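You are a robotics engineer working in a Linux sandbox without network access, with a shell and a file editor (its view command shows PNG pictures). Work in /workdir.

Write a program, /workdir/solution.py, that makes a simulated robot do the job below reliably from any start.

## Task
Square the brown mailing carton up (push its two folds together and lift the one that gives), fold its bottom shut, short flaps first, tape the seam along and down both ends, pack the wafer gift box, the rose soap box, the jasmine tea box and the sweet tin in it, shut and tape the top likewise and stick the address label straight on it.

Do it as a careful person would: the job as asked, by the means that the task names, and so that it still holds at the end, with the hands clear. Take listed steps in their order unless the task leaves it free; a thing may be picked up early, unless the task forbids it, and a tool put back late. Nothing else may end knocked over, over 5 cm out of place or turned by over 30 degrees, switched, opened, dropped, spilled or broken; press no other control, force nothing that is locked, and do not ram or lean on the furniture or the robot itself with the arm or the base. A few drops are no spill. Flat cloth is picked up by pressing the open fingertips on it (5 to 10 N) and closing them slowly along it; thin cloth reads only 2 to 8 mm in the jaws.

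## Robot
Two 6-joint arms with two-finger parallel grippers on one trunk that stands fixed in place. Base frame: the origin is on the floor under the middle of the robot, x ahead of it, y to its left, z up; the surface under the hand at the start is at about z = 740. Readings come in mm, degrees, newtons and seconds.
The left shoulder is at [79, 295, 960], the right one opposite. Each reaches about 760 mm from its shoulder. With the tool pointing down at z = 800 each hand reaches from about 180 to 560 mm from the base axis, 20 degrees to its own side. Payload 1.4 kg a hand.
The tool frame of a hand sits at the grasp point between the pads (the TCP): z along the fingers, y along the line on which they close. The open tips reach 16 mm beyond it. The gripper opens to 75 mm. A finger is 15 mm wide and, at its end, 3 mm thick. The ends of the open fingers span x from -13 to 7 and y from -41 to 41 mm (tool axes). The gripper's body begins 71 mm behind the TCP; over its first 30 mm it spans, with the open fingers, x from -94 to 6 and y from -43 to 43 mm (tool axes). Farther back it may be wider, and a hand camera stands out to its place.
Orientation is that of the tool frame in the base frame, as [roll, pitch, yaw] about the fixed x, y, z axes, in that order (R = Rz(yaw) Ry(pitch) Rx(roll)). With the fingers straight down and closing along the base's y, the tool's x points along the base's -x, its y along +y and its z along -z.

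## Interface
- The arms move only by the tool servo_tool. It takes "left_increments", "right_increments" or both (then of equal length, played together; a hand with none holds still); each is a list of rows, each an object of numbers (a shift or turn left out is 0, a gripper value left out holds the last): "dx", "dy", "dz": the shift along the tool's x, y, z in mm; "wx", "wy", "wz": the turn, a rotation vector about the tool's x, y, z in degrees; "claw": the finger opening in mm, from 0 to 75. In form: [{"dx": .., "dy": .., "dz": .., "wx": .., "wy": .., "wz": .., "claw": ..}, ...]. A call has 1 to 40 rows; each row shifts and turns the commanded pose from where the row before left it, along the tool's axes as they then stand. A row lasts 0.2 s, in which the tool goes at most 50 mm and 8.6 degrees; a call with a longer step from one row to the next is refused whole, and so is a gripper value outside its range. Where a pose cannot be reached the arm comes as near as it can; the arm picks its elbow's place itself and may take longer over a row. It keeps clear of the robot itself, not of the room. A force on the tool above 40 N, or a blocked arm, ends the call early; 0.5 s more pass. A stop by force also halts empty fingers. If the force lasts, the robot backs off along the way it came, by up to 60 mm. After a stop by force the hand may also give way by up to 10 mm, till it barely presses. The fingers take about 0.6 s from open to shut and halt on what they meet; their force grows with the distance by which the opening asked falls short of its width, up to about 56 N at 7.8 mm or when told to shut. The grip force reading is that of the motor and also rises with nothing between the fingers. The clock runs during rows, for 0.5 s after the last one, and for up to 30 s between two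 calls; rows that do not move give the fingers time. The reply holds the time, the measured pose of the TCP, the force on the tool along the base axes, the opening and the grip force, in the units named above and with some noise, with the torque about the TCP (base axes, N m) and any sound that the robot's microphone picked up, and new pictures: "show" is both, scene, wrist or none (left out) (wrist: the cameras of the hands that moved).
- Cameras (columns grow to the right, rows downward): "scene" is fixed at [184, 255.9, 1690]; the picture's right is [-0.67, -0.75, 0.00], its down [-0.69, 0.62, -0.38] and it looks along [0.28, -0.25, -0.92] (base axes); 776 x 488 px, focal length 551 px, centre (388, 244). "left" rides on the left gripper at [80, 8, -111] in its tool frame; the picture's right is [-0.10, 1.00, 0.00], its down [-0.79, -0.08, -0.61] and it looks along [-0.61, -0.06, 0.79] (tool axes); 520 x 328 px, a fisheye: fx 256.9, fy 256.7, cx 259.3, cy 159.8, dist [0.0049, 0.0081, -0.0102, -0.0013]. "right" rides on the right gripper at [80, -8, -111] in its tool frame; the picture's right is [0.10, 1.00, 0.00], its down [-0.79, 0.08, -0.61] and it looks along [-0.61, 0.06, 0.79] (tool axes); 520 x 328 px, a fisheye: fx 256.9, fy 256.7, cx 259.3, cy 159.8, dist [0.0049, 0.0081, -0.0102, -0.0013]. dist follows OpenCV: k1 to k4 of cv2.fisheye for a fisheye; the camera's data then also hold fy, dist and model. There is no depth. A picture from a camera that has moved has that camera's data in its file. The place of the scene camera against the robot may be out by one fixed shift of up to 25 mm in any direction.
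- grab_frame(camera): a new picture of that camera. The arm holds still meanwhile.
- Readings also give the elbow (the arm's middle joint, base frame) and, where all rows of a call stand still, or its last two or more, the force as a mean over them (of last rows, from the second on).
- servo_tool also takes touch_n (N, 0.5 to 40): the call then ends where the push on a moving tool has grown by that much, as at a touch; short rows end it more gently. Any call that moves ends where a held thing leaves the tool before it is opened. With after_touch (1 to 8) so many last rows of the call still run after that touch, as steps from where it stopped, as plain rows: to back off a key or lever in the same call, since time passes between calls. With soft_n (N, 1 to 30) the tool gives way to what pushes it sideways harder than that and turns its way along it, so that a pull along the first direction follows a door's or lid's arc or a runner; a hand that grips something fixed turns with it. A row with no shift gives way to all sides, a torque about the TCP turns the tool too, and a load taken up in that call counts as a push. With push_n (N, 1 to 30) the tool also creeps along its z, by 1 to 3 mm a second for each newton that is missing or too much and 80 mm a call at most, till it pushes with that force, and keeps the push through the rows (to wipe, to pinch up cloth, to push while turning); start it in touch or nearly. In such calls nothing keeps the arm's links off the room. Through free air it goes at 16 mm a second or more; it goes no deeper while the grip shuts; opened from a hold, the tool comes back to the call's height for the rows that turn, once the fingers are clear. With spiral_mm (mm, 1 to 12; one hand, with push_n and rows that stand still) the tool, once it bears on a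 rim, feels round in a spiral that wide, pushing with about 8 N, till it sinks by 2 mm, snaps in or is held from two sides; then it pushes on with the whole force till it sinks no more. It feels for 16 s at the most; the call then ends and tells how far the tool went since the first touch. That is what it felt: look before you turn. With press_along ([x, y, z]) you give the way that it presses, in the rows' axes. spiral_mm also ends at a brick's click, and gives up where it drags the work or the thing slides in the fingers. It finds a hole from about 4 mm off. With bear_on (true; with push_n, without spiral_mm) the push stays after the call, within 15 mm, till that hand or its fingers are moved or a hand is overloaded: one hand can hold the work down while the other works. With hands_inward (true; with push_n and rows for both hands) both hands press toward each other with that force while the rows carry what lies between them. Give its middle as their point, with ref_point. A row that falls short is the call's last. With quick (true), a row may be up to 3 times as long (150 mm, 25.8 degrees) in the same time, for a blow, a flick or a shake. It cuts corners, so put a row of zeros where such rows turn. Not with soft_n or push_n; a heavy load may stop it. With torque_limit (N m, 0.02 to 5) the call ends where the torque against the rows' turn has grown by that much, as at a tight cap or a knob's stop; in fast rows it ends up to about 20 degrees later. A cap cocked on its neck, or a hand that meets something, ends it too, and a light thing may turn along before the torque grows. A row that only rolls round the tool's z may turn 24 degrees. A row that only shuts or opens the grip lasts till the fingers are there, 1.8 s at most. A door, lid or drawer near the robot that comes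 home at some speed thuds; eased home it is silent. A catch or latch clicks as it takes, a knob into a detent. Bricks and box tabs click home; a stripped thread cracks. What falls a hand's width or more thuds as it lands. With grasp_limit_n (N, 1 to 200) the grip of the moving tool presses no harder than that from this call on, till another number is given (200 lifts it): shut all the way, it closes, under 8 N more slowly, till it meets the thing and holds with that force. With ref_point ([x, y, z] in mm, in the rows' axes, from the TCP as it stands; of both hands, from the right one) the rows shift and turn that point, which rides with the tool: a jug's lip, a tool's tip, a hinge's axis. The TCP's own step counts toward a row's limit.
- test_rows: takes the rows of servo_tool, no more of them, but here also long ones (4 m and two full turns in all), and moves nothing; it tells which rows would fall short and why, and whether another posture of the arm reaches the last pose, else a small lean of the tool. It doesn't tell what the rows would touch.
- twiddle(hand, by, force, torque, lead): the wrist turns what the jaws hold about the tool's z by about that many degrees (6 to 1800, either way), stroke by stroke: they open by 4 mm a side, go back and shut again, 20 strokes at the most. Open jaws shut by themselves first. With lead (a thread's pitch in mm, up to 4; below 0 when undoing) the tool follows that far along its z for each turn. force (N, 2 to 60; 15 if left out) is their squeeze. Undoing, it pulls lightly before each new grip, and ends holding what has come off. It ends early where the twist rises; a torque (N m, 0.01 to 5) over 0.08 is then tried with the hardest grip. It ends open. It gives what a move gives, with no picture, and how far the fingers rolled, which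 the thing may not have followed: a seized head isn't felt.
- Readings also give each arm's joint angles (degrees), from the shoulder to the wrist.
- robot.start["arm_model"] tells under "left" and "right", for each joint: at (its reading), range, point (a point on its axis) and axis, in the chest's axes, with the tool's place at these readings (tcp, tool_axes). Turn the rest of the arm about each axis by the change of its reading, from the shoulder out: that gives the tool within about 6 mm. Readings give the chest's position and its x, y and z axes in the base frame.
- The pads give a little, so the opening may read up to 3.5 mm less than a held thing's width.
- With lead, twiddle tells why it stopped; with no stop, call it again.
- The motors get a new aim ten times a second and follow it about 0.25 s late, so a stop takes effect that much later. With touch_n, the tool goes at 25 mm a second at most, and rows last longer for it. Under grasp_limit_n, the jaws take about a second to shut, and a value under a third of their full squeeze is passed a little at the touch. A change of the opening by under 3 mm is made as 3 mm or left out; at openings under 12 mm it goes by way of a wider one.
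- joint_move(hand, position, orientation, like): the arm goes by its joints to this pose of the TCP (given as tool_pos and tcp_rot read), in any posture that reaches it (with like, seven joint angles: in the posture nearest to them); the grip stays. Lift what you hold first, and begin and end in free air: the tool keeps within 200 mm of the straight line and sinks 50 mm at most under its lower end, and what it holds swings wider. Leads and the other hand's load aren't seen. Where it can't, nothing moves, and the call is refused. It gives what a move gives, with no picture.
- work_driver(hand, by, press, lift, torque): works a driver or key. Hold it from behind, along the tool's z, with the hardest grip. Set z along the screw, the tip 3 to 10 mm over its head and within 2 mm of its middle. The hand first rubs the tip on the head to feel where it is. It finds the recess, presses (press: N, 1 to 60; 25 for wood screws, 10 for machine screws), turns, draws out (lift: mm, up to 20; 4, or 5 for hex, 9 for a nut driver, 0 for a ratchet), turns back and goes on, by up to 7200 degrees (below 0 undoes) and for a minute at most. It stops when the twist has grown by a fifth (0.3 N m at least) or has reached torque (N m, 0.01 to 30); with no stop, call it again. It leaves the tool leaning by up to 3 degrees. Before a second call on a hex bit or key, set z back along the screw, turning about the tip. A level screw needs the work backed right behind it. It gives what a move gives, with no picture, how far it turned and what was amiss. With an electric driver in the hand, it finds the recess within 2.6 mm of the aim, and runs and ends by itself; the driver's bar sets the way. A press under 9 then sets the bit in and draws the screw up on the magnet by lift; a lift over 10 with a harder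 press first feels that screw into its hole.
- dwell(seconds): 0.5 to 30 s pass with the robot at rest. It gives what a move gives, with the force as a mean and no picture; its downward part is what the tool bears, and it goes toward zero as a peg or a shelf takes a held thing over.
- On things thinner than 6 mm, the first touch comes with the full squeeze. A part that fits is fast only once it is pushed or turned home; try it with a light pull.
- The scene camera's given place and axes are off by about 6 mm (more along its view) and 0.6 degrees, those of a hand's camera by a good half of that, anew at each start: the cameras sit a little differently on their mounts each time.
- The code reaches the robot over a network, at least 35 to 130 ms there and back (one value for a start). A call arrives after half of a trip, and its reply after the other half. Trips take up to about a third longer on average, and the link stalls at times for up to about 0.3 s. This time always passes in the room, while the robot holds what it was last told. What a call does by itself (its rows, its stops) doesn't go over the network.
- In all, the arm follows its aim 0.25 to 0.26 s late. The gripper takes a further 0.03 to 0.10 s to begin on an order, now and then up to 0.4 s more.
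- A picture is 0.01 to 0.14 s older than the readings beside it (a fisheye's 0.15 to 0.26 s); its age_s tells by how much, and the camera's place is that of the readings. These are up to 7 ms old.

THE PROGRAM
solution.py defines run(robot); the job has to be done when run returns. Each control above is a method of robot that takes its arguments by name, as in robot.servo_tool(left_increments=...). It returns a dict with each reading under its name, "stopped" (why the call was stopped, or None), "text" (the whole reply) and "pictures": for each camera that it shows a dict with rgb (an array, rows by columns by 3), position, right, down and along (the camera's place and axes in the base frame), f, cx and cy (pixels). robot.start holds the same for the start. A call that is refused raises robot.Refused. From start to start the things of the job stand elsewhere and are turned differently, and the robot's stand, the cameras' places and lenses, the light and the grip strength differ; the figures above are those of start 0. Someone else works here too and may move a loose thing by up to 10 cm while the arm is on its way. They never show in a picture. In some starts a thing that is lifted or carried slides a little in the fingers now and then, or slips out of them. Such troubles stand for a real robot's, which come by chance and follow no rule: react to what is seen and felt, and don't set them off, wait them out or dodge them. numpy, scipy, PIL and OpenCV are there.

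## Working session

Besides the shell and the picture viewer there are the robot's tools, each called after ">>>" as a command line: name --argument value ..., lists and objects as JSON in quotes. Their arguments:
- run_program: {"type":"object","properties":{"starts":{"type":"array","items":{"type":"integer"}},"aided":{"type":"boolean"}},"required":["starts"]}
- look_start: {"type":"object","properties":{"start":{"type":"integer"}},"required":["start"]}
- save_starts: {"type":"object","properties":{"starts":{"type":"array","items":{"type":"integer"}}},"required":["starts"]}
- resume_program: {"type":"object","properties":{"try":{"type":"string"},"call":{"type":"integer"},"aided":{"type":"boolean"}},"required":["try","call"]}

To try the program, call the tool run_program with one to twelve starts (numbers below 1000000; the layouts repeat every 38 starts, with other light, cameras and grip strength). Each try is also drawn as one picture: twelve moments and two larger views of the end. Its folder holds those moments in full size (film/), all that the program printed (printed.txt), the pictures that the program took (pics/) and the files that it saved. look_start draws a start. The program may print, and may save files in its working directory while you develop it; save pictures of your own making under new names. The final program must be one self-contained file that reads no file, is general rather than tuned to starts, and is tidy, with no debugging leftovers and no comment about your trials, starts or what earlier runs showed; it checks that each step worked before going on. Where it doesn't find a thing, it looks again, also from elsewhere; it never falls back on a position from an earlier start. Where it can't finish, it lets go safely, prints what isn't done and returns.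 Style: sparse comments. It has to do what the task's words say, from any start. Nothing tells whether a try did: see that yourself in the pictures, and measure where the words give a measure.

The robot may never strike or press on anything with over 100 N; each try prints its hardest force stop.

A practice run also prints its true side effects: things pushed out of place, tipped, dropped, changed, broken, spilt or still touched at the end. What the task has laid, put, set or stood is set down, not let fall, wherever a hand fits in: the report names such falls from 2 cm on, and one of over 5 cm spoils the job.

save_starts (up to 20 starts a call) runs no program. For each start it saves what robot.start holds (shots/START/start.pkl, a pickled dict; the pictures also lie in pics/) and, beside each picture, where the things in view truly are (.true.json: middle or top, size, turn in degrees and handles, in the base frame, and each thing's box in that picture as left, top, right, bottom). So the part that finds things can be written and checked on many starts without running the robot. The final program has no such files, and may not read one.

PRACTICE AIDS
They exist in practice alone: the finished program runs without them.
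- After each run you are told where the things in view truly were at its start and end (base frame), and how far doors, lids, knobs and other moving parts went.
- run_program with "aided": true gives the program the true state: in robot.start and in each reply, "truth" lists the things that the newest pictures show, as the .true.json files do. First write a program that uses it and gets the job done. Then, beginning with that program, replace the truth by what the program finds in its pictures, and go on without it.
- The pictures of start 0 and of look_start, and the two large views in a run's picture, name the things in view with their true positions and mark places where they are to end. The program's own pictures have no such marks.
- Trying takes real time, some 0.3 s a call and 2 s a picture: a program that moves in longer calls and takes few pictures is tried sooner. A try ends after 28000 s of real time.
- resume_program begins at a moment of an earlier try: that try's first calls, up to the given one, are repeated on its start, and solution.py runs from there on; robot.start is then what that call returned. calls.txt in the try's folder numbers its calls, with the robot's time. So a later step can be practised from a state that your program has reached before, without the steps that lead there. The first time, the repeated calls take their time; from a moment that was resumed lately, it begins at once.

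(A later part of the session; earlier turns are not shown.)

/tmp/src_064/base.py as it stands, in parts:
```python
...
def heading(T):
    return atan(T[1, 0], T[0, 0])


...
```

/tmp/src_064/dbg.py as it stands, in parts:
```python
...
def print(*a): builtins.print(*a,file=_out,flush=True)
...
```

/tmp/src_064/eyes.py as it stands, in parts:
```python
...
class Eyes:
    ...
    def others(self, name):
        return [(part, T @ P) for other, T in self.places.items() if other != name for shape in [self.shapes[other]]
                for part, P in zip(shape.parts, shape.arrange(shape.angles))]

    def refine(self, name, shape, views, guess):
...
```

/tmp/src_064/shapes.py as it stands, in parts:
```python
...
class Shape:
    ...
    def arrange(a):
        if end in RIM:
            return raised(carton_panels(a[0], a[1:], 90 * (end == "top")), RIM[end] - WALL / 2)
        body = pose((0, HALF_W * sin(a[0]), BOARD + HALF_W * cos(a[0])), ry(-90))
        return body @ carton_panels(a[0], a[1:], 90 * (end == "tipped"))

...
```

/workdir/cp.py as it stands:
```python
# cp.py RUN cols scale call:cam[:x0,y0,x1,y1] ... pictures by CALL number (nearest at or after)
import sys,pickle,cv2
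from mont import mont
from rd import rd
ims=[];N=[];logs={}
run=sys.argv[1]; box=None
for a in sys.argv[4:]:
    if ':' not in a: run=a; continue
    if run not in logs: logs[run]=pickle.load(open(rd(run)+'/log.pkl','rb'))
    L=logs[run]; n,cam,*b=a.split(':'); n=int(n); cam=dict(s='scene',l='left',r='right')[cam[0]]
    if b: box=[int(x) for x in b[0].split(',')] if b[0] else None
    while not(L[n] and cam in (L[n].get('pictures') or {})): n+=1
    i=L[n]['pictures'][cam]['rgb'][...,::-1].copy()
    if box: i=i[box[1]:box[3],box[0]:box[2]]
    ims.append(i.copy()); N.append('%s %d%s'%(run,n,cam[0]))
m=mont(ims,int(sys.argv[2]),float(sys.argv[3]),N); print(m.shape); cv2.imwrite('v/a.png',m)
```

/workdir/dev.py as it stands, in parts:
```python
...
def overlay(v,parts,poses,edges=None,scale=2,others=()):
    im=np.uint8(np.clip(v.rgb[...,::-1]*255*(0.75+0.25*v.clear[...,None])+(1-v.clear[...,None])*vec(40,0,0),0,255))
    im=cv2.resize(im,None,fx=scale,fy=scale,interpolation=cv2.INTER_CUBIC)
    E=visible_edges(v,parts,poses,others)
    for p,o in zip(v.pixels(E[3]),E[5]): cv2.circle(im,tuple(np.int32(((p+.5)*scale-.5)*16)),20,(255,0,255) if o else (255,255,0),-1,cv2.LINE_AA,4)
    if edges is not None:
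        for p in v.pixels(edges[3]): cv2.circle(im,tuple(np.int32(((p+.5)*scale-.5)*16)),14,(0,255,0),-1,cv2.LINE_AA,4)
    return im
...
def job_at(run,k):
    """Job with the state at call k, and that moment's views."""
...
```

```bash
cd /workdir && cat src/arms.py
```

```text
# ---------------------------------------------------------------- moving

class Arms:
    """Turns poses into servo rows, and keeps track of what each hand was told and holds."""

    def __init__(self, robot, room):
        self.robot, self.room, self.reading = robot, room, robot.start
        self.flaws = dict.fromkeys(HANDS, (pose(), np.zeros(6)))
        self.aim = {h: self.at(h) for h in HANDS}
        self.sent = {h: read_pose(self.reading, h) for h in HANDS}
        self.load, self.shut = dict.fromkeys(HANDS), dict.fromkeys(HANDS, False)

    def zero_errors(self, hand, q):
        return self.flaws[hand][1] + wind_up(hand, q, -0.9 * UP, (-40, 0, -120))

    def truly(self, hand, motors):
        return self.flaws[hand][0] @ chain(hand, motors + self.zero_errors(hand, motors))[0]

    def motors(self, hand, T):
        """The motor angles that truly give these poses, and the degrees that they have to spare."""
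        q, spare = solve(hand, inv(self.flaws[hand][0]) @ T)
        q = q - self.zero_errors(hand, q)
        return q, np.minimum(spare, np.minimum(q - Q_LOW, Q_HIGH - q).min(-1))

    def at(self, hand, reading=None):
        return self.truly(hand, solve(hand, read_pose(reading or self.reading, hand))[0])

    def opening(self, hand):
        return self.reading[hand + "_opening"]

    def force(self, hand):
        return vec(*(self.reading.get(hand + "_mean force") or self.reading[hand + "_contact_force"]))

    def balls(self, hand, q=None, opening=None):
        on_tool = hand_balls(hand, self.opening(hand) if opening is None else opening)
        if self.load[hand]:
            on_tool = np.vstack([on_tool, self.load[hand]["balls"]])
        return arm_balls(hand, solve(hand, self.at(hand))[0] if q is None else q, on_tool)

    def ease(self, hand, poses, skip=(), opening=None, other=True):
        """How comfortably a hand takes a path, or each of many: spare degrees, or half the spare millimetres."""
        poses = np.array(poses, ndmin=3)
        paths = poses.reshape(-1, *poses.shape[-3:])
        spare = self.motors(hand, paths)[1].min(-1)
        able = spare > -6
        if able.any():
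            balls = self.balls(hand, solve(hand, paths[able])[0], opening)
            gap = self.room.gap(*balls, skip)
            if other:
                gap = np.minimum(gap, balls_gap(balls, self.balls(OTHER[hand])) - 10)
            spare[able] = np.minimum(spare[able], gap.min(-1) / 2)
        return spare.reshape(poses.shape[:-3])[()]

    def ease_both(self, paths, skip=(), opening=None):
        between = balls_gap(*(self.balls(h, solve(h, paths[h])[0], opening) for h in HANDS)).min()
        return min((between - 10) / 2, *(self.ease(h, paths[h], skip, opening, other=False) for h in HANDS))

    def command(self, hand, T):
        q = self.motors(hand, T)[0]
        if self.load[hand]:
            q = q + wind_up(hand, q, UP * self.load[hand]["weight"], self.load[hand]["middle"])
        return chain(hand, np.clip(q, Q_LOW, Q_HIGH))[0]

    def move(self, paths, speed=200, claw=None, rest=0, turn=40, **options):
        """Leads the hands together through their waypoints, at speed mm and turn degrees a second."""
        paths = {h: np.reshape(p, (-1, 4, 4)) for h, p in paths.items()}
        track = {h: [self.sent[h]] for h in paths}
        for k in range(max(map(len, paths.values()))):
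            goal = {h: self.command(h, p[min(k, len(p) - 1)]) for h, p in paths.items()}
            steps = [np.divide(apart(track[h][-1], goal[h]), (speed * 0.2, turn * 0.2)) for h in paths]
            n = max(1, int(np.ceil(np.max(steps))))
            for h in paths:
                track[h] += list(blend(track[h][-1], goal[h], np.arange(1, n + 1) / n))
        for h in paths:
            track[h] += track[h][-1:] * rest
            self.aim[h] = paths[h][-1]
        claw = claw if isinstance(claw, dict) else dict.fromkeys(paths, claw)
        for first in range(0, len(track[h]) - 1, 40):
            self.send({h: t[first:first + 41] for h, t in track.items()}, claw, options)

    def send(self, track, claw, options):
        rows = {}
        if not any(self.shut[h] for h in track):
            options = {"grasp_limit_n": 200, **options}
        for h, poses in track.items():
            steps = inv(np.array(poses[:-1])) @ np.array(poses[1:])
            values = np.hstack([steps[:, :3, 3], rotvec(steps[:, :3, :3])]).tolist()
            grip = {} if claw.get(h) is None else {"claw": float(claw[h])}
            self.shut[h] = grip["claw"] == 0 if grip else self.shut[h]
            rows[h + "_increments"] = [dict(zip(("dx", "dy", "dz", "wx", "wy", "wz"), v), **grip) for v in values]
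        self.reading = reply = self.robot.servo_tool(**rows, **options)
        self.sent.update({h: poses[-1] for h, poses in track.items()})
        cut_short = reply["stopped"] or "out of reach" in reply["text"] and "a pose was out of reach"
        if cut_short:
            for h in HANDS:
                self.sent[h], self.aim[h] = read_pose(reply, h), self.at(h)
        for h, load in self.load.items():
            if load and (self.opening(h) < load["width"] - 12 or "(%s hand): the held thing left" % h in reply["text"]):
                self.load[h] = None
                raise Trouble("the %s slipped out of the fingers" % load["name"])
        if cut_short:
            raise Trouble(cut_short)

    def go(self, hand, path, **options):
        self.move({hand: path}, **options)

    def grip(self, hand, opening, **options):
        self.go(hand, self.aim[hand], claw=opening, **options)
        return self.opening(hand)

    def settle(self, hand, T, within=1.5):
        """Goes to a pose and works off what friction leaves of the way."""
        self.go(hand, T, speed=100, rest=1)
        for _ in range(2):
            miss = T[:3, 3] - self.at(hand)[:3, 3]
            if norm(miss) > within:
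                self.go(hand, shifted(self.aim[hand], np.clip(miss, -8, 8)), rest=1)

    def travel(self, hand, T, skip=(), margin=22, claw=None, rest=0):
        """Goes to a pose by a way that keeps clear of everything."""
        start, goal = solve(hand, self.aim[hand])[0], solve(hand, T)[0]
        if self.motors(hand, T)[1] < -4:
            raise Trouble("the %s hand cannot reach its place" % hand)
        other = self.balls(OTHER[hand])
        opening = max(self.opening(hand), claw or 0)

        def gap(q):
            balls = self.balls(hand, q, opening)
            return np.minimum(self.room.gap(*balls, skip), balls_gap(balls, other) - 10)

        way = find_route(start, goal, gap, margin) or find_route(start, goal, gap, margin / 3)
        if way is None:
            raise Trouble("there is no clear way for the %s hand" % hand)
        fine = chain(hand, np.vstack([np.linspace(a, b, int(np.abs(a - b).max() * 2) + 2)
                                      for a, b in zip(way, way[1:])]))[0]
        steps = inv(fine[:-1]) @ fine[1:]
        pace = (36, 7) if self.load[hand] else (44, 7.6)
        rows = np.cumsum(np.maximum(norm(steps[:, :3, 3]) / pace[0], norm(rotvec(steps[:, :3, :3])) / pace[1]))
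        marks = np.searchsorted(rows, np.linspace(0, rows[-1], int(rows[-1]) + 2)[1:-1])
        self.go(hand, [*fine[marks + 1], T], speed=248, turn=42.5, claw=claw, rest=rest)
        read = read_pose(self.reading, hand)
        if not self.load[hand] and np.any(np.greater(apart(read, self.sent[hand]), (12, 5))):
            self.sent[hand] = read
            self.go(hand, T, rest=rest)

    def jump(self, hand, T):
        """Goes by the joints, which also makes the commanded pose certain again."""
        C = self.command(hand, T)
        with suppress(self.robot.Refused):
            angles = Rotation.from_matrix(C[:3, :3]).as_euler("xyz", degrees=True)
            self.reading = self.robot.joint_move(hand=hand, position=C[:3, 3].tolist(), orientation=angles.tolist())
            self.sent[hand], self.aim[hand] = C, T
            if self.reading["stopped"]:
                self.sent[hand], self.aim[hand] = read_pose(self.reading, hand), self.at(hand)


def worry(ease, enough=6):
    """A cost that grows as the ease falls short."""
    return np.where(ease > -4, (np.maximum(enough - ease, 0) / 5) ** 2, np.inf)


def choose(options, rate, what, enough=6):
    """The first option that rates well enough, or else the best one that will just do."""
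    rated = []
    for option in options:
        rated.append((rate(option), option))
        if rated[-1][0] >= enough:
            break
    score, option = max(rated, key=lambda pair: pair[0], default=(-99, None))
    if score < -4:
        raise Trouble("no room or reach to " + what)
    return option
```

```bash
cd /workdir && cat src/room.py && python3 cp.py 64.8 2 1 130:scene 131:right
```

```text
# ---------------------------------------------------------------- clearance

def block(T, low, high):
    low, high = vec(*low), vec(*high)
    return T @ pose((low + high) / 2), np.abs(high - low) / 2


def block_gap(solid, points):
    T, half = solid
    d = np.abs(T[:3, :3].T @ np.reshape(points, (-1, 3)).T - (T[:3, 3] @ T[:3, :3])[:, None]) - half[:, None]
    return (norm(np.maximum(d, 0).T) + np.minimum(d.max(0), 0)).reshape(np.shape(points)[:-1])


def hand_balls(hand, opening):
    h, c = opening / 2, 8 * SIDE[hand]
    half = vec((-2, h + 2, 11, 5), (-5, h + 2, 0, 7), (-2, h + 4, -15, 8), (-22, h + 3, -15, 8), (-5, h + 7, -35, 11),
               (-42, h + 5, -36, 11), (-8, h + 9, -56, 15), (-75, h + 6, -58, 16), (-18, 22, -80, 23), (-72, 22, -80, 23))
    middle = vec((-44, 0, -120, 32), (-44, 0, -175, 36), (20, c, -128, 9), (55, c, -128, 9), (88, c, -123, 19))
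    return np.vstack([half, half * vec(1, -1, 1, 1), middle])


def arm_balls(hand, q, on_tool):
    """Middles and radii of balls that cover an arm and what rides on its tool."""
    T, places, turns = chain(hand, q)
    shoulder, elbow, wrist, cross = (places[..., i, :] for i in (1, 2, 3, 4))
    knee = elbow + 55 * np.cross(unit(wrist - elbow), turns[..., 2, :])
    ahead = -turns[..., 4, :]
    links = [(cross + 65 * ahead, 36), (wrist + 45 * ahead, 38), (wrist, 42), (elbow, 55)]
    links += [(wrist + (knee - wrist) * s, 38) for s in (0.2, 0.4, 0.6, 0.8)]
    links += [(shoulder + (elbow - shoulder) * s, 52) for s in (0.25, 0.5, 0.75)]
    tool = np.einsum("...ij,nj->...ni", T[..., :3, :3], on_tool[:, :3]) + T[..., None, :3, 3]
    return (np.concatenate([tool, np.stack([p for p, _ in links], -2)], -2),
            np.concatenate([on_tool[:, 3], [r for _, r in links]]))


class Room:
    """What the arms must keep clear of."""

    def __init__(self):
        self.solids = {"table": [block(pose(), (100, -1200, 500), (1500, 1200, TABLE))],
                       "robot": [block(pose(), (-300, -395, 700), (166, 395, 862)),
                                 *(block(pose((60, y, 0)), (-50, -50, 800), (48, 50, 915)) for y in (-300, 300)),
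                                 block(pose(), (-300, -170, 700), (0, 170, 1800))]}

    def gap(self, points, radii, skip=()):
        least = np.full(points.shape[:-2], 1e3)
        for name, solids in self.solids.items():
            if name not in skip:
                for solid in solids:
                    least = np.minimum(least, (block_gap(solid, points) - radii).min(-1))
        return least


def balls_gap(a, b):
    squares = norm(a[0])[..., :, None] ** 2 + norm(b[0])[..., None, :] ** 2 - 2 * a[0] @ b[0].swapaxes(-1, -2)
    return (np.sqrt(np.abs(squares)) - a[1][:, None] - b[1]).min((-1, -2))


def find_route(start, goal, gap, margin):
    """Joint waypoints from start to goal that keep the margin as well as the two ends allow."""
    scale = vec(7, 7, 6, 4.5, 3.5, 2.5)
    ends = np.array([start, goal])
    given = gap(ends) - 2

    def free(q):
        needed = (given + 0.12 * norm((q[:, None] - ends) * scale)).min(1)
        return gap(q) >= np.minimum(needed, margin)

    def linked(a, b):
        return free(np.linspace(a, b, int(norm((a - b) * scale) / 14) + 3)).all()

    if linked(start, goal):
        return [start, goal]
    rng = np.random.default_rng(0)
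    for spread in (22, 35, 55):
        along = np.clip(rng.uniform(-0.3, 1.3, (500, 1)), 0, 1)
        q = start + (goal - start) * along + rng.normal(size=(500, 6)) * rng.uniform(0.15, 1, (500, 1)) * spread
        q = np.clip(q, Q_LOW + 4, Q_HIGH - 4)
        nodes = np.vstack([ends, q[free(q)][:200]])
        cost = norm((nodes[:, None] - nodes) * scale) + 15
        checked = set()
        for _ in range(500):
            length, before = dijkstra(cost, indices=0, return_predecessors=True)
            if not np.isfinite(length[1]):
                break
            way = [1]
            while way[0]:
                way.insert(0, before[way[0]])
            for i, j in zip(way, way[1:]):
                if (i, j) not in checked and not linked(nodes[i], nodes[j]):
                    cost[i, j] = cost[j, i] = 0
                    break
                checked.add((i, j))
            else:
                return list(nodes[way])
    return None
(488, 1552, 3)
```

View /workdir/v/a.png

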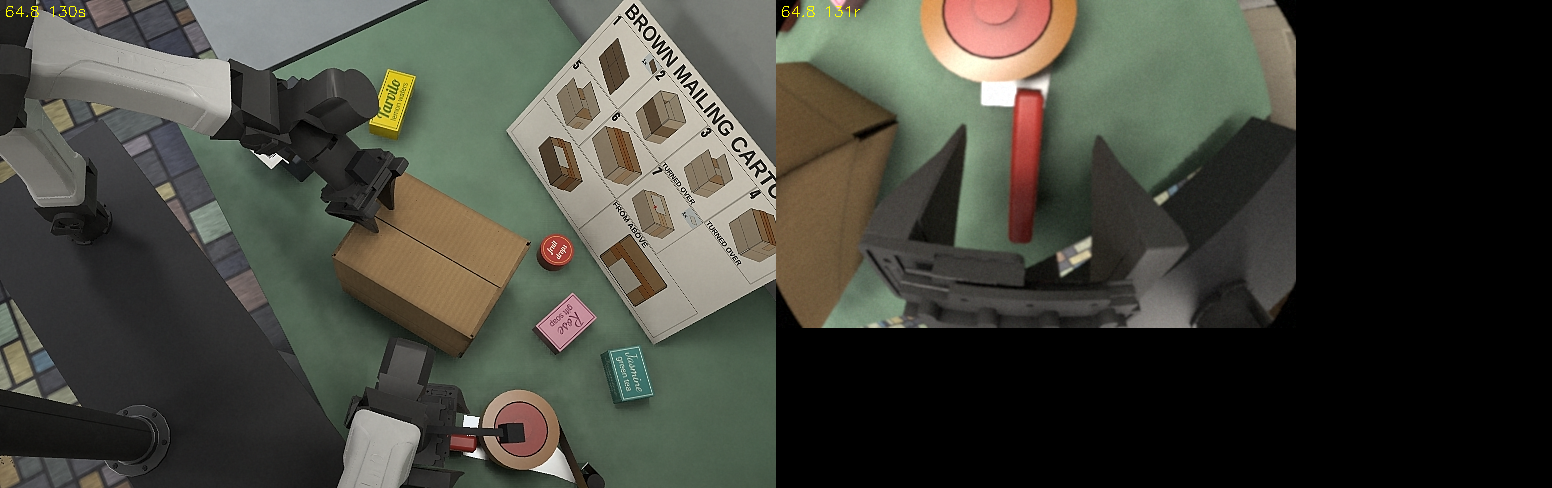

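```bash
cd /workdir && cat src/eyes.py
```

```text
# ---------------------------------------------------------------- seeing

class Eyes:
    """Finds the things in the pictures, and learns from them how the cameras and the arms are truly set."""

    def __init__(self, robot, arms):
        self.robot, self.arms = robot, arms
        self.gain = dict.fromkeys(("scene", *HANDS), np.ones(3))
        self.askew = dict.fromkeys(("scene", *HANDS), pose())
        self.places, self.shapes, self.doubts = {}, dict(SHAPES), {}
        self.table = vec((-100, -900), (1100, -900), (1100, 900), (-100, 900))

    def view(self, camera, reading=None):
        reading = reading or self.arms.reading
        if camera not in reading["pictures"]:
            reading["pictures"][camera] = self.robot.grab_frame(camera=camera)["pictures"][camera]
        view = View(reading["pictures"][camera], self.gain[camera])
        view.camera = camera
        if camera in HANDS:
            view.motors = solve(camera, read_pose(reading, camera))[0]
            view.given = inv(read_pose(reading, camera)) @ view.given
        view.T = self.camera_pose(view)
        view.hide_part(BEAM)
        for hand in HANDS:
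            T, half = self.arms.at(hand, reading), reading[hand + "_opening"] / 2
            if hand != camera:
                view.hide_balls(*arm_balls(hand, solve(hand, T)[0], hand_balls(hand, 2 * half)))
                continue
            finger = [*product((-16, 5), (half, half + 8), (17,)), *product((-90, 0), (half, half + 30), (-45, -72))]
            for corners in (finger, finger * vec(1, -1, 1), list(product((-94, 0), (-47, 0, 47), (-63, -150)))):
                view.hide(apply(T, corners))
        return view

    def camera_pose(self, view):
        holder = self.arms.truly(view.camera, view.motors) if view.camera in HANDS else pose()
        return holder @ view.given @ self.askew[view.camera]

    def others(self, name):
        return [(part, T @ P) for other, T in self.places.items() if other != name for shape in [self.shapes[other]]
                for part, P in zip(shape.parts, shape.arrange(shape.angles))]

    def refine(self, name, shape, views, guess):
        def frame(x):
            return guess @ pose((x[0], x[1], 0), rz(x[2]))

        x, count, share = fit(views, shape.parts, lambda x: frame(x) @ shape.arrange(x[3:]), (0, 0, 0, *shape.angles),
                              (30, 30, np.ptp(shape.yaws) / 8, *shape.leeway), others=self.others(name))
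        colour = self.colour_score(shape, views, frame(x)[None])[0]
        return dict(T=frame(x), shape=shape, angles=x[3:], count=count, colour=colour, share=share * np.clip(min(count / 24, colour / 15), 0, 1))

    def colour_score(self, shape, views, poses, thinning=1):
        return sum(view.evidence(colour, apply(poses, points[::thinning])).sum(1) for view in views for colour, points in shape.probes)

    def candidates(self, name, shape, views, near, spread):
        """The poses at which the thing's colours fit the pictures best."""
        step = max(7, np.ptp(shape.outline, axis=0).min() / 12)
        colour, points = shape.probes[0]
        middle = points.mean(0) * (1, 1, 0)
        grid = np.mgrid[-spread:spread:step, -spread:spread:step, 0:1].reshape(3, -1).T + apply(near, middle)
        grid = grid[self.on_table(grid[:, None]) > -60]
        ring = rz(vec(0, 90, 180, 270)) @ vec(1.6 * step, 0, points[:, 2].mean())
        score = sum(view.evidence(colour, grid[:, None] + ring).sum(1) for view in views)
        yaws = np.arange(*shape.yaws, min(12, 3000 / np.ptp(shape.outline, axis=0).max())) + heading(near) * (name == "carton")
        poses = (pose(grid[np.argsort(-score)[:shape.doubt], None], rz(yaws)) @ pose(-middle)).reshape(-1, 4, 4)
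        for thinning, keep in ((5, 1500), (1, 400)):
            poses = poses[np.argsort(-self.colour_score(shape, views, poses, thinning))[:keep]]
        picked = []
        for T in poses:
            if len(picked) < 6 and all(np.any(np.greater(apart(T, P), (3 * step, 30))) for P in picked):
                picked.append(T)
        return picked

    def locate(self, name, views, guess=None):
        """Tries the guess first, then its surroundings; with no guess, the whole table. Of shapes in doubt, the best wins."""
        shapes = self.doubts.get(name) or [self.shapes[name]]
        tries = [] if guess is None else [self.refine(name, shape, views, guess) for shape in shapes]
        if not any(t["share"] > 0.7 for t in tries):
            for shape in shapes:
                for T in self.candidates(name, shape, views, *((placed(550, 0, 0), 720) if guess is None else (guess, 140))):
                    tries.append(self.refine(name, shape, views, T))
                    if tries[-1]["share"] > 0.7:
                        break
        found = max(tries, key=lambda t: t["share"] ** 2 * t["count"])
        print('  ',name,[(t['count'],round(float(t['share']),2),int(t['colour']),shapes.index(t['shape'])) for t in sorted(tries,key=lambda t:-t["share"]**2*t["count"])[:3]],np.int_(found['T'][:2,3]),int(heading(found['T'])),np.int_(found['angles']))
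        if found["share"] < 0.42:
            return None
        self.places[name], self.shapes[name], self.doubts[name] = found["T"], found["shape"], None
        self.shapes[name].angles = found["angles"]
        return found

    def learn_mounts(self, readings):
        parts, poses = finger_shape()
        for hand in HANDS:
            views = [View(r["pictures"][hand]) for r in readings]
            given = inv(read_pose(readings[0], hand)) @ views[0].T
            for view in views:
                view.T = given
            x = fit(views, parts, lambda x: poses, (0, 0, 0), (4, 4, 4), cameras=lambda x: [given @ pose(x)] * len(views))[0]
            self.askew[hand] = pose(x)

    def learn_colours(self, views):
        """Balances each camera so that the flat carton has the same brown in all of them."""
        points = apply(self.places["flat carton"], list(product(range(-100, 101, 20), range(-230, 81, 20), [10])))
        for camera in self.gain:
            seen = np.vstack([sample(v.rgb, v.project(points))[v.evidence("card", points) > 0.3]
                              for v in views if v.camera == camera])
            if len(seen) > 10:
                gain = self.gain[camera] * vec(0.72, 0.564, 0.396) / np.median(seen, 0)
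                self.gain[camera] = np.clip(gain / gain.mean(), 0.85, 1.15) * np.clip(gain.mean(), 0.8, 1.8)

    def learn_flaws(self, views, reaches):
        """Fits the joints' zero errors, the cameras' errors and the things' places to all the views at once.
        The tool is known to be read well where it stood at the start."""
        names, askew, places = list(self.places), dict(self.askew), dict(self.places)
        flaws = self.arms.flaws
        home = {h: solve(h, read_pose(self.robot.start, h))[0] for h in HANDS}

        def cameras(x):
            self.askew["scene"] = pose(x[:3], turned(x[3:6]))
            for hand, v in zip(HANDS, x[6:36].reshape(2, 15)):
                self.askew[hand] = pose(askew[hand][:3, 3], turned(v[:3]))
                flaws[hand] = pose((0, 0, 0), turned(v[3:6])), v[9:]
                miss = (self.arms.truly(hand, home[hand]) - chain(hand, home[hand])[0])[:3, 3]
                flaws[hand] = shifted(flaws[hand][0], v[6:9] - miss), v[9:]
            return [self.camera_pose(view) for view in views]

        def place(x):
            for name, v in zip(names, x[36:].reshape(-1, 3)):
                self.places[name] = places[name] @ pose((v[0], v[1], 0), rz(v[2]))
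            return np.vstack([self.places[n] @ self.shapes[n].arrange(self.shapes[n].angles) for n in names])

        usual = [0, 0, 0, 0, -0.7, 0, 2, 0, 1, 0, 0.5, 0, 0, 0, 0]
        leeway = [0.5, 0.5, 0.5, 0.5, 1, 0.1, 5, 5, 5, 0.5, 1.3, 1.3, 6, 1.3, 7]
        x, _, share = fit(views, [p for n in names for p in self.shapes[n].parts], place,
                          [0] * 6 + usual * 2 + [0, 0, 0] * len(names),
                          [20] * 3 + [1] * 3 + leeway * 2 + [60, 60, 10] * len(names), reaches, cameras)
        cameras(x)
        place(x)
        return share

    def learn_table(self, views):
        grid = np.moveaxis(np.mgrid[0:1100:5, -800:800:5, TABLE:TABLE + 1][..., 0], 0, -1)
        votes = sum(view.evidence("table", grid) for view in views)
        patches, _ = ndimage.label(ndimage.binary_opening(votes > 0.5, iterations=3))
        sizes = np.bincount(patches.ravel())
        green = grid[(patches > 0) & (sizes[patches] > 0.1 * sizes[1:].max())]
        covered = apply(self.places["flat carton"], list(product((-110, 110), (-240, 90), [0])))
        self.table = cv2.convexHull(np.float32(np.vstack([green, covered])[:, :2]))[:, 0]

    def on_table(self, points):
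        """How far within the table's edge the outermost of the points lies."""
        inward = unit(np.roll(self.table, -1, 0) - self.table)[:, ::-1] * (-1, 1)
        return (points[..., :2] @ inward.T - (self.table * inward).sum(1)).min((-1, -2))
```

```bash
cd /workdir && cat src/shapes.py
```

```text
# ---------------------------------------------------------------- the things
# A carton's frame lies on the table under its middle: x away from the robot, y to the left along the seam.

HALF_W, HALF_L, WALL, FLAP, BOARD = 75.0, 105.0, 101.0, 76.5, 3.8
OUT_W, OUT_L = HALF_W + BOARD, HALF_L + BOARD
HALF_TUBE = WALL / 2 + FLAP
RIM = {"bottom": FLAP + WALL, "top": BOARD / 2 + WALL}
ROLLER, ROLL, HANDLE = vec(141, -51, 30), vec(36.5, 7.3, 30), vec(-52, -21, 30)
GOODS = {"wafer gift box": (110, 50, 34, "yellow"), "rose soap box": (80, 52, 30, "pink"),
         "jasmine tea box": (75, 50, 38, "teal"), "sweet tin": (52, 52, 35, "shiny red")}
TOP_ONLY = dict(rings=(1,), uprights=False)
BEAM = slab((-70, -420, 810), (180, 400, 865), "grey")


class Shape:
    """A thing's parts, and how its angles arrange them in its frame."""

    def __init__(self, parts, arrange=None, angles=(), leeway=(), yaws=(-90, 90), doubt=400, probes=None):
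        self.parts, self.angles, self.leeway, self.yaws, self.doubt = parts, vec(*angles), leeway, yaws, doubt
        self.arrange = arrange or (lambda angles: pose(np.zeros((len(parts), 3))))
        corners = [apply(T, part.corners) for part, T in zip(parts, self.arrange(self.angles))]
        self.outline = cv2.convexHull(np.float32(np.vstack(corners)[:, :2]))[:, 0]
        rng = np.random.default_rng(0)
        count = 40 // len(parts) + 1
        inner = [(part.colour, 0.9 * rng.dirichlet(np.full(len(c), 1.5 / len(c)), count) @ c + 0.1 * c.mean(0))
                 for part, c in zip(parts, corners)]
        ways = rz(np.arange(0, 360, 22.5))[:, :, 0]
        reach = [next(r for r in range(0, 400, 4) if cv2.pointPolygonTest(
            self.outline, tuple(map(float, self.outline.mean(0) + r * way[:2])), True) < -12) for way in ways]
        self.probes = probes or inner + [("table", vec(*self.outline.mean(0), 0) + ways * np.c_[reach])]

    def blocks(self, T):
        return [block(T @ P, part.corners.min(0), part.corners.max(0))
                for part, P in zip(self.parts, self.arrange(self.angles))]


def carton_panels(shear, upper, lower):
    """Poses of the walls (far, left, near, right) and their flaps, about the middle of the upright tube."""
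    poses = []
    for i in range(4):
        middle = vec(0, HALF_L, 0) if i % 2 else HALF_W * vec(cos(shear), sin(shear), 0)
        wall = pose(middle * (1 if i < 2 else -1), rz(90 * i + shear * (i % 2))) @ pose((BOARD / 2, 0, 0))
        hinge = UP * (WALL / 2 - BOARD * (i % 2))
        poses += [wall, wall @ pose(hinge, ry(-upper[i])), wall @ pose(-hinge, rx(180) @ ry(-lower))]
    return np.array(poses)


def carton_shape(end, flaps=(0, 0, 0, 0), leeway=(0.01,) * 5, shear=0):
    """The carton with its bottom or its top end up, or lying with its open end toward the robot."""
    parts = []
    for half, short in [(HALF_L, 0), (HALF_W, BOARD)] * 2:
        parts += [slab((-BOARD / 2, -half, short - WALL / 2), (BOARD / 2, half, WALL / 2 - short), "card")]
        parts += [slab((-BOARD / 2, 2 - half, 0), (BOARD / 2, half - 2, FLAP - short / 3), "card")] * 2

    def arrange(a):
        if end in RIM:
            return raised(carton_panels(a[0], a[1:], 90 * (end == "top")), RIM[end] - WALL / 2)
        body = pose((0, HALF_W * sin(a[0]), BOARD + HALF_W * cos(a[0])), ry(-90))
        return body @ carton_panels(a[0], a[1:], 90 * (end == "tipped"))

    shape = Shape(parts, arrange, (shear, *flaps), leeway)
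    shape.end = end
    return shape


class Loose(Shape):
    """A thing that can be picked up, lying turned by R. Let go when turned by onward, it falls toward its proper face."""

    def __init__(self, parts, R, onward, balls, weight, squeeze, **search):
        def resting(R):
            return pose(-UP * min((part.corners @ R[2]).min() for part in parts), R)

        self.lie, self.weight, self.squeeze = resting(R), weight, squeeze
        super().__init__(parts, lambda angles: np.array([self.lie] * len(parts)), **search)
        self.tipped = None if onward is None else resting(onward) @ inv(self.lie)
        self.balls = np.c_[apply(self.lie, balls[:, :3]), balls[:, 3]]
        self.width, self.holds, self.turns = None, [], (0, 180)

    def load(self, grip):
        return dict(grip=grip, width=self.width, weight=self.weight, middle=apply(inv(grip), self.balls[:, :3].mean(0)),
                    balls=np.c_[apply(inv(grip), self.balls[:, :3]), self.balls[:, 3]])


def good_lies(x, y, z, colour):
    part = drum((0, 0), x / 2, -z / 2, z / 2, colour) if x == y else slab((-x / 2, -y / 2, -z / 2), (x / 2, y / 2, z / 2), colour)
    balls = vec(*product((17 - x / 2, 0, x / 2 - 17), (-10, 10), [0], [22]))
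    for R, onward in [(rx(0), None), (rx(90), rx(42)), (rx(90) @ rz(90), rx(52) @ rz(90))][:3 - (x == y)]:
        is_round = x == y and onward is None
        shape = Loose([part], R, onward, balls, 1, 11 if colour == "teal" else 22, yaws=(0, 1) if is_round else (-90, 90))
        length, shape.width, height = np.abs(R) @ (x, y, z)
        shape.holds = [(0, 0, height - 15), (22 - length / 2, 0, height - 15)][:1 + (length > 60)]
        shape.turns = range(0, 360, 30 if is_round else 180)
        yield shape


def gun_lies():
    parts = [drum(ROLL, 36, 56, 58, "red", **TOP_ONLY), drum(ROLL, 54, 6.5, 54.5, "tape"),
             slab((-152, -32, 16), (-23, -10, 44), "red"), drum(ROLLER, 11.5, 0, 57, "dark")]
    balls = vec((141, -51, 44, 14), (141, -51, 16, 14), (115, -35, 15, 16), (*ROLL, 30), (-138, -21, 30, 18),
                (-105, -21, 30, 18), (-70, -21, 30, 18), *[(*(ROLL + rz(a) @ (28, 0, 0)), 28) for a in range(0, 360, 60)])
    on_back, on_front = ry(-21.8) @ rx(-90), ry(-6) @ rx(90)
    for R, onward in ((rx(0), None), (on_back, rx(45) @ on_back), (on_front, rx(-45) @ on_front), (rx(180), rx(-14) @ on_back)):
        shape = Loose(parts[int(abs(R[2, 2]) < 0.5):], R, onward, balls, 4.5, 200, yaws=(-180, 180), doubt=900)
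        shape.width, shape.holds = np.abs(R[1]) @ (0, 22, 28), [apply(shape.lie, HANDLE) + (4, 0, -13)]
        yield shape


def leaflet_shape():
    sheet, across = pose((-96, 0, 2), ry(28)), range(-200, 201, 25)
    margin = [(0, y, 14) for y in across] + list(product([0], (-203, 203), range(40, 290, 40)))
    table = [(-110, y, 0) for y in across] + list(product((-90, -70, -50), (-228, 228), [0]))
    drawings = list(product([0], (-148, -135, -122, -13, 0, 13, 122, 135, 148), (45, 130, 215)))
    return Shape([slab((0, -210, 0), (1, 210, 297), "paper")], lambda a: sheet[None], doubt=20000,
                 probes=[("paper", apply(sheet, margin)), ("table", vec(*table)), ("card", apply(sheet, drawings))])


LIES = {"gun": list(gun_lies()), **{name: list(good_lies(*size)) for name, size in GOODS.items()}}
SHAPES = {
    "flat carton": Shape([slab((-127, -255, 9), (127, -45, 12.9), "card", **TOP_ONLY),
                          slab((-122, -150, 0), (122, 0, BOARD), "card", **TOP_ONLY),
                          slab((-127, -105, 0), (127, 105, 4.5), "card", **TOP_ONLY)],
                         lambda a: np.array([pose(), pose((0, 105, 3.5), rx(-2)), pose()]), yaws=(-75, 75)),
    "feeder": Shape([slab((-83.5, -38.5, 75), (31.5, 38.5, 76), "white", **TOP_ONLY),
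                     slab((-51, -59, 0), (58, 59, 74.3), "grey")], doubt=3000),
    "leaflet": leaflet_shape(),
    **{name: lies[0] for name, lies in LIES.items()}}


def finger_shape():
    """Straight stretches of the open fingers' outline as the hand's own camera sees it."""
    plates = [Prism(outline, -0.1, 0, "black", uprights=False, only=(0,)) for outline in (
        [(-35.5, 0), (-54.6, -30), (0, -30)], [(64.9, -42), (52.3, -12), (38, -42)], [(48.6, -2), (45.8, 14), (38, -2)])]
    poses = np.array([pose((0, 41.5, 0), rx(90))] + [pose((0, 0, 0), rz(90) @ rx(90))] * 2)
    return plates * 2, np.vstack([poses, np.diag([1, -1, 1, 1]) @ poses])
```

```bash
cd /workdir && cat src/cam.py && cat > /tmp/e.py <<'E'
from dev import *
j,V=job_at('64.8',129)
T=j.eyes.places['gun']; sh=j.eyes.shapes['gun']
print(T[:3,3],heading(T))
ims=[overlay(V[c],sh.parts,T@sh.arrange(sh.angles),scale=1,others=j.eyes.others('gun')) for c in ('scene','right')]
ims[0]=ims[0][160:488,200:720]
cv2.imwrite('v/a.png',np.hstack(ims))
for c in ('scene','right'):
    t=j.eyes.refine('gun',sh,[V[c]],T); print(c,t['count'],t['share'],t['colour'],t['T'][:2,3],heading(t['T']))
E
python3 - < /tmp/e.py
```

```text
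# ---------------------------------------------------------------- pictures

# Hue and its tolerance in degrees, range of saturation, range of brightness.
COLOURS = {"card": (31, 11, 0.27, 0.85, 0.1, 2), "tape": (29, 11, 0.58, 2, 0.12, 2),
           "table": (112, 36, 0.1, 0.5, 0.12, 2), "red": (5, 11, 0.42, 2, 0.15, 2),
           "yellow": (55, 11, 0.45, 2, 0.15, 2), "pink": (-20, 30, 0.09, 0.5, 0.2, 2),
           "teal": (170, 22, 0.14, 2, 0.1, 2), "white": (0, 999, -1, 0.14, 0.66, 2),
           "paper": (32, 24, 0.04, 0.2, 0.64, 2), "grey": (0, 999, -1, 0.17, -1, 0.5),
           "dark": (0, 999, -1, 2, -1, 0.33), "black": (0, 999, -1, 2, -1, 0.25),
           "shiny red": (9, 15, 0.27, 2, 0.15, 2)}
GLOSSY = ("yellow", "pink", "teal")


class View:
    """A picture with its camera; T takes camera axes (right, down, along) to the base frame."""

    def __init__(self, pic, gain=1.0):
        self.rgb = np.float32(pic["rgb"] * (gain / 255))
        u, _, vt = np.linalg.svd(np.column_stack([pic["right"], pic["down"], pic["along"]]))
        self.T = self.given = pose(pic["position"], u @ vt)
        self.f = vec(pic["f"], pic.get("fy", pic["f"]))
        self.c = vec(pic["cx"], pic["cy"])
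        self.k = np.array(pic["dist"], float) if pic.get("model") == "fisheye" else None
        self.h, self.w = self.rgb.shape[:2]
        self.hsv = cv2.cvtColor(cv2.GaussianBlur(self.rgb, (0, 0), 0.7), cv2.COLOR_RGB2HSV)
        self.clear = np.ones((self.h, self.w), np.float32)
        if self.k is not None:
            self.clear[norm(np.indices((self.w, self.h)).T - self.c) > 272] = 0
        self.maps = {}

    def bent(self, t):
        k, t2 = self.k, t * t
        return t * (1 + t2 * (k[0] + t2 * (k[1] + t2 * (k[2] + t2 * k[3]))))

    def pixels(self, c):
        if self.k is None:
            return c[..., :2] / np.maximum(c[..., 2:], 1e-3) * self.f + self.c
        r = np.maximum(np.hypot(c[..., 0], c[..., 1]), 1e-9)
        t = np.arctan2(r, c[..., 2])
        d = self.bent(np.minimum(t, 1.3)) + np.maximum(t - 1.3, 0)
        return c[..., :2] * (d / r)[..., None] * self.f + self.c

    def project(self, p):
        return self.pixels(apply(inv(self.T), p))

    def rays(self, px):
        n = (np.asarray(px, float) - self.c) / self.f
        if self.k is None:
            return unit(np.concatenate([n, np.ones(n.shape[:-1] + (1,))], -1))
        grid = np.linspace(0, 1.35, 400)
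        t = np.interp(norm(n), self.bent(grid), grid)[..., None]
        return np.concatenate([unit(n) * np.sin(t), np.cos(t)], -1)

    def likeness(self, colour):
        """Glare on a glossy thing counts for its colour where the two hang together, and elsewhere not against it."""
        if colour not in self.maps:
            hue, spread, s_low, s_high, v_low, v_high = COLOURS[colour]
            h, s, v = np.moveaxis(self.hsv, -1, 0)
            paled = np.maximum(v / 0.6 * (colour in GLOSSY), 1)
            inside = [(spread - np.abs(wrap(h - hue))) / 6, (s * paled - s_low) / 0.06, (s_high - s) / 0.06,
                      (v - v_low) / 0.06, (v_high - v) / 0.06]
            like = np.clip(np.min(inside, 0) + 0.5, 0, 1)
            if colour in GLOSSY:
                glare = (v > 0.62) & ((s < 0.17 * v * v) | (inside[0] > 0) & (s < s_low + 0.03))
                patches = ndimage.label(glare | (like > 0.5))[0].ravel()
                tinted = np.bincount(patches, like.ravel() > 0.7) > 0.12 * np.bincount(patches)
                like = np.maximum(like, glare * np.where(tinted[patches].reshape(v.shape), 1, 0.34 * (v > 0.8)))
            self.maps[colour] = np.float32(like)
        return self.maps[colour]

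    def hide(self, points):
        hull = cv2.convexHull(np.int32(np.clip(self.project(points), -3000, 3000)))
        cv2.fillConvexPoly(self.clear, hull, 0)

    def hide_part(self, part):
        rays = self.rays(np.indices((self.w // 4, self.h // 4)).T * 4 + 1.5) @ self.T[:3, :3].T
        self.clear *= cv2.resize(np.float32(np.isinf(part.hit(self.T[:3, 3], rays))), (self.w, self.h))

    def hide_balls(self, middles, radii):
        for p, r in zip(apply(inv(self.T), middles), radii):
            if p[2] > 0.3 * norm(p):
                at = np.clip(self.pixels(p), -3000, 3000)
                cv2.circle(self.clear, (int(at[0]), int(at[1])), int(self.f[0] * (r + 5) / max(p[2], r)), 0, -1)

    def evidence(self, colour, points):
        """From 1 where the points show the colour to -0.5 where they do not; 0 where they are hidden."""
        px = self.project(points)
        return (1.5 * sample(self.likeness(colour), px) - 0.5) * sample(self.clear, px)


def sample(image, px):
    flat = np.float32(np.clip(px, -9, 3000)).reshape(-1, 2)
    padded = np.resize(flat, (len(flat) // 512 + 1, 512, 2))
    values = cv2.remap(image, padded, None, cv2.INTER_LINEAR).reshape((-1,) + image.shape[2:])
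    return values[:len(flat)].reshape(px.shape[:-1] + image.shape[2:])


class Prism:
    """A convex part of a thing: an outline in its own x-y plane, drawn out along z."""

    def __init__(self, outline, low, high, colour, rings=(0, 1), uprights=True, only=None):
        outline, n = np.array(outline, float), len(outline)
        ring = [np.c_[outline, np.full(n, z)] for z in (low, high)]
        sides = unit(np.cross(np.roll(ring[0], -1, 0) - ring[0], UP))
        self.colour, self.corners = colour, np.vstack(ring)
        self.normals = np.vstack([sides, -UP, UP])
        self.offsets = np.r_[(sides * ring[0]).sum(1), -low, high]
        edges = [(ring[k][i], ring[k][(i + 1) % n], (i, n + k)) for k in rings for i in only or range(n)]
        edges += [(ring[0][i], ring[1][i], ((i - 1) % n, i)) for i in range(n * uprights)]
        points = [(a + (b - a) * (i + 0.5) / count, unit(b - a), faces) for a, b, faces in edges
                  for count in [int(norm(b - a) / 8 + 0.3)] for i in range(count)]
        self.points, self.tangents, self.faces = (np.array([p[k] for p in points]) for k in range(3))

    def hit(self, origin, rays):
        """How far the rays, in the part's own axes, go before they enter it."""
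        rate, room = rays @ self.normals.T, self.offsets - self.normals @ origin
        t = room / np.where(np.abs(rate) < 1e-9, 1e-9, rate)
        enter, leave = np.where(rate < 0, t, 0).max(-1), np.where(rate >= 0, t, 1e9).min(-1)
        return np.where(enter < leave, enter, np.inf)


def slab(low, high, colour, **edges):
    (a, b, c), (x, y, z) = low, high
    return Prism([(a, b), (x, b), (x, y), (a, y)], c, z, colour, **edges)


def drum(middle, radius, low, high, colour, **edges):
    turn = np.linspace(0, 360, int(radius * 0.6) + 3, endpoint=False)
    return Prism(np.c_[cos(turn), sin(turn)] * radius + middle[:2], low, high, colour, **edges)


def visible_edges(view, parts, poses, others=()):
    """Points on the edges that the view shows: part, point and tangent in its axes, ray, way out, on the outline."""
    to_camera, found = inv(view.T) @ poses, []
    for i, (part, T) in enumerate(zip(parts, to_camera)):
        if len(part.points):
            front = (part.normals @ inv(T)[:3, 3] > part.offsets)[part.faces].sum(1)
            sharp = part.normals[part.faces].prod(1).sum(1) < 0.5
            k = (front == 1) | (front == 2) & sharp
            p = apply(T, part.points[k])
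            out = unit(np.cross(part.tangents[k] @ T[:3, :3].T, p))
            out *= np.where(out @ apply(T, part.corners.mean(0)) > 0, -1, 1)[:, None]
            found.append((np.full(k.sum(), i), part.points[k], part.tangents[k], p, out, front[k] == 1))
    index, points, tangents, p, out, outline = map(np.concatenate, zip(*found))
    beside, keep = unit(unit(p) + out * 1.5 / view.f[0]), p[:, 2] > 0.3 * norm(p)
    colours = np.array([part.colour for part in parts])[index]
    for i, (part, T) in enumerate([*zip(parts, poses), *others]):
        C = inv(T) @ view.T
        depth = np.where(index == i, np.inf, part.hit(C[:3, 3], beside @ C[:3, :3].T))
        keep &= depth > norm(p) + 8
        outline &= np.isinf(depth) | (colours != part.colour)
    return [a[keep] for a in (index, points, tangents, unit(p), out, outline, colours)]


def find_edges(view, parts, poses, reach, others=()):
    """Looks for the model's edges within reach pixels: by colour from afar, by contrast from near."""
    index, points, tangents, rays, out, outline, colours = visible_edges(view, parts, poses, others)
    step = 0.5 if reach < 4 else 1.0
    s = np.arange(-reach - 3, reach + 3.01, step)
    px = view.pixels(rays[:, None] + out[:, None] * s[:, None] / view.f[0])
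    like = np.zeros(px.shape[:2])
    for colour in set(colours):
        like[colours == colour] = sample(view.likeness(colour), px[colours == colour])
    k = int(3 / step)
    clear = ndimage.minimum_filter1d(sample(view.clear, px), 2 * k + 1)[:, k:-k] > 0.9
    s, rows = s[k:-k], np.arange(len(px))
    if reach < 4:
        rgb = sum(sample(view.rgb, view.pixels(rays[:, None] + (out[:, None] * np.r_[s[0] - 1, s[0] - 0.5, s, s[-1] + 0.5, s[-1] + 1][:, None]
                                                                + np.cross(rays, out)[:, None] * a) / view.f[0])) for a in (-1.5, 0, 1.5)) / 3
        change = rgb[:, 4:] - rgb[:, :-4]
        strength = norm(change - 0.6 * change.mean(-1, keepdims=True)) / (rgb.mean((1, 2))[:, None] + 0.1) * 8
        score = strength * clear * (like[:, 1:1 - 2 * k] > 0.3) * (1 - 0.5 * (s / reach) ** 2)
    else:
        smooth = ndimage.uniform_filter1d(like, 3)
        strength = smooth[:, 1:-5] - smooth[:, 5:-1]
        score = strength * clear * outline[:, None] * (1 - 0.35 * np.abs(s / reach))
    peak = np.clip(score.argmax(1), 1, len(s) - 2)
    peak = np.clip(peak - 1 + np.stack([strength[rows, peak + d] for d in (-1, 0, 1)]).argmax(0), 1, len(s) - 2)
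    a, b, c = (strength[rows, peak + d] for d in (-1, 0, 1))
    offset = s[peak] + step * np.clip((a - c) / np.minimum(2 * (a - 2 * b + c), -1e-6), -1, 1)
    good = (score.max(1) > 0.45) & (b >= np.maximum(a, c))
    seen = unit(rays + out * offset[:, None] / view.f[0])
    expected = int((clear[:, len(s) // 2] & (outline | good)).sum())
    return (index[good], points[good], tangents[good], seen[good] * view.f[0]), expected


def edge_errors(edges, to_camera):
    index, points, tangents, seen = edges
    T = to_camera[index]
    p = np.einsum("nij,nj->ni", T[:, :3, :3], points) + T[:, :3, 3]
    return (unit(np.cross(np.einsum("nij,nj->ni", T[:, :3, :3], tangents), p)) * seen).sum(1)


def softened(errors, scale):
    return np.sign(errors) * np.sqrt(np.log1p((errors / scale) ** 2))


def fit(views, parts, place, start, leeway, reaches=(14, 8, 5, 3, 2), cameras=None, others=()):
    """Varies the numbers that place the parts, and perhaps the cameras, till the edges lie on those in the pictures.
    Gives the numbers, the count of edge points that agree, and their share of those that should show."""
    start, leeway = vec(*start), vec(*leeway)
    u = np.zeros(len(start))
    cameras = cameras or (lambda x: [v.T for v in views])

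    def errors(u):
        x = start + u * leeway
        poses = place(x)
        return np.concatenate([edge_errors(e, inv(T) @ poses) for e, T in zip(edges, cameras(x))])

    for reach in reaches:
        poses = place(start + u * leeway)
        edges, expected = zip(*[find_edges(v, parts, poses, reach, others) for v in views])
        u = least_squares(lambda u: np.r_[softened(errors(u), 0.2 + reach / 4), 2 * u], u, max_nfev=4).x
        for v, T in zip(views, cameras(start + u * leeway)):
            v.T = T
    agree = int((np.abs(errors(u)) < max(1.3, reaches[-1] / 2)).sum())
    fit.last = edges, errors(u)
    return start + u * leeway, agree, agree / max(sum(expected), 1)
[ 338.7 -285.3  740. ] -45.56108477849525
scene 24 0.3076923076923077 20.4864 [ 335.  -282.2] -43.46440046014137
right 36 0.45575 14.2421875 [ 340.  -284.9] -45.905957685935086
```

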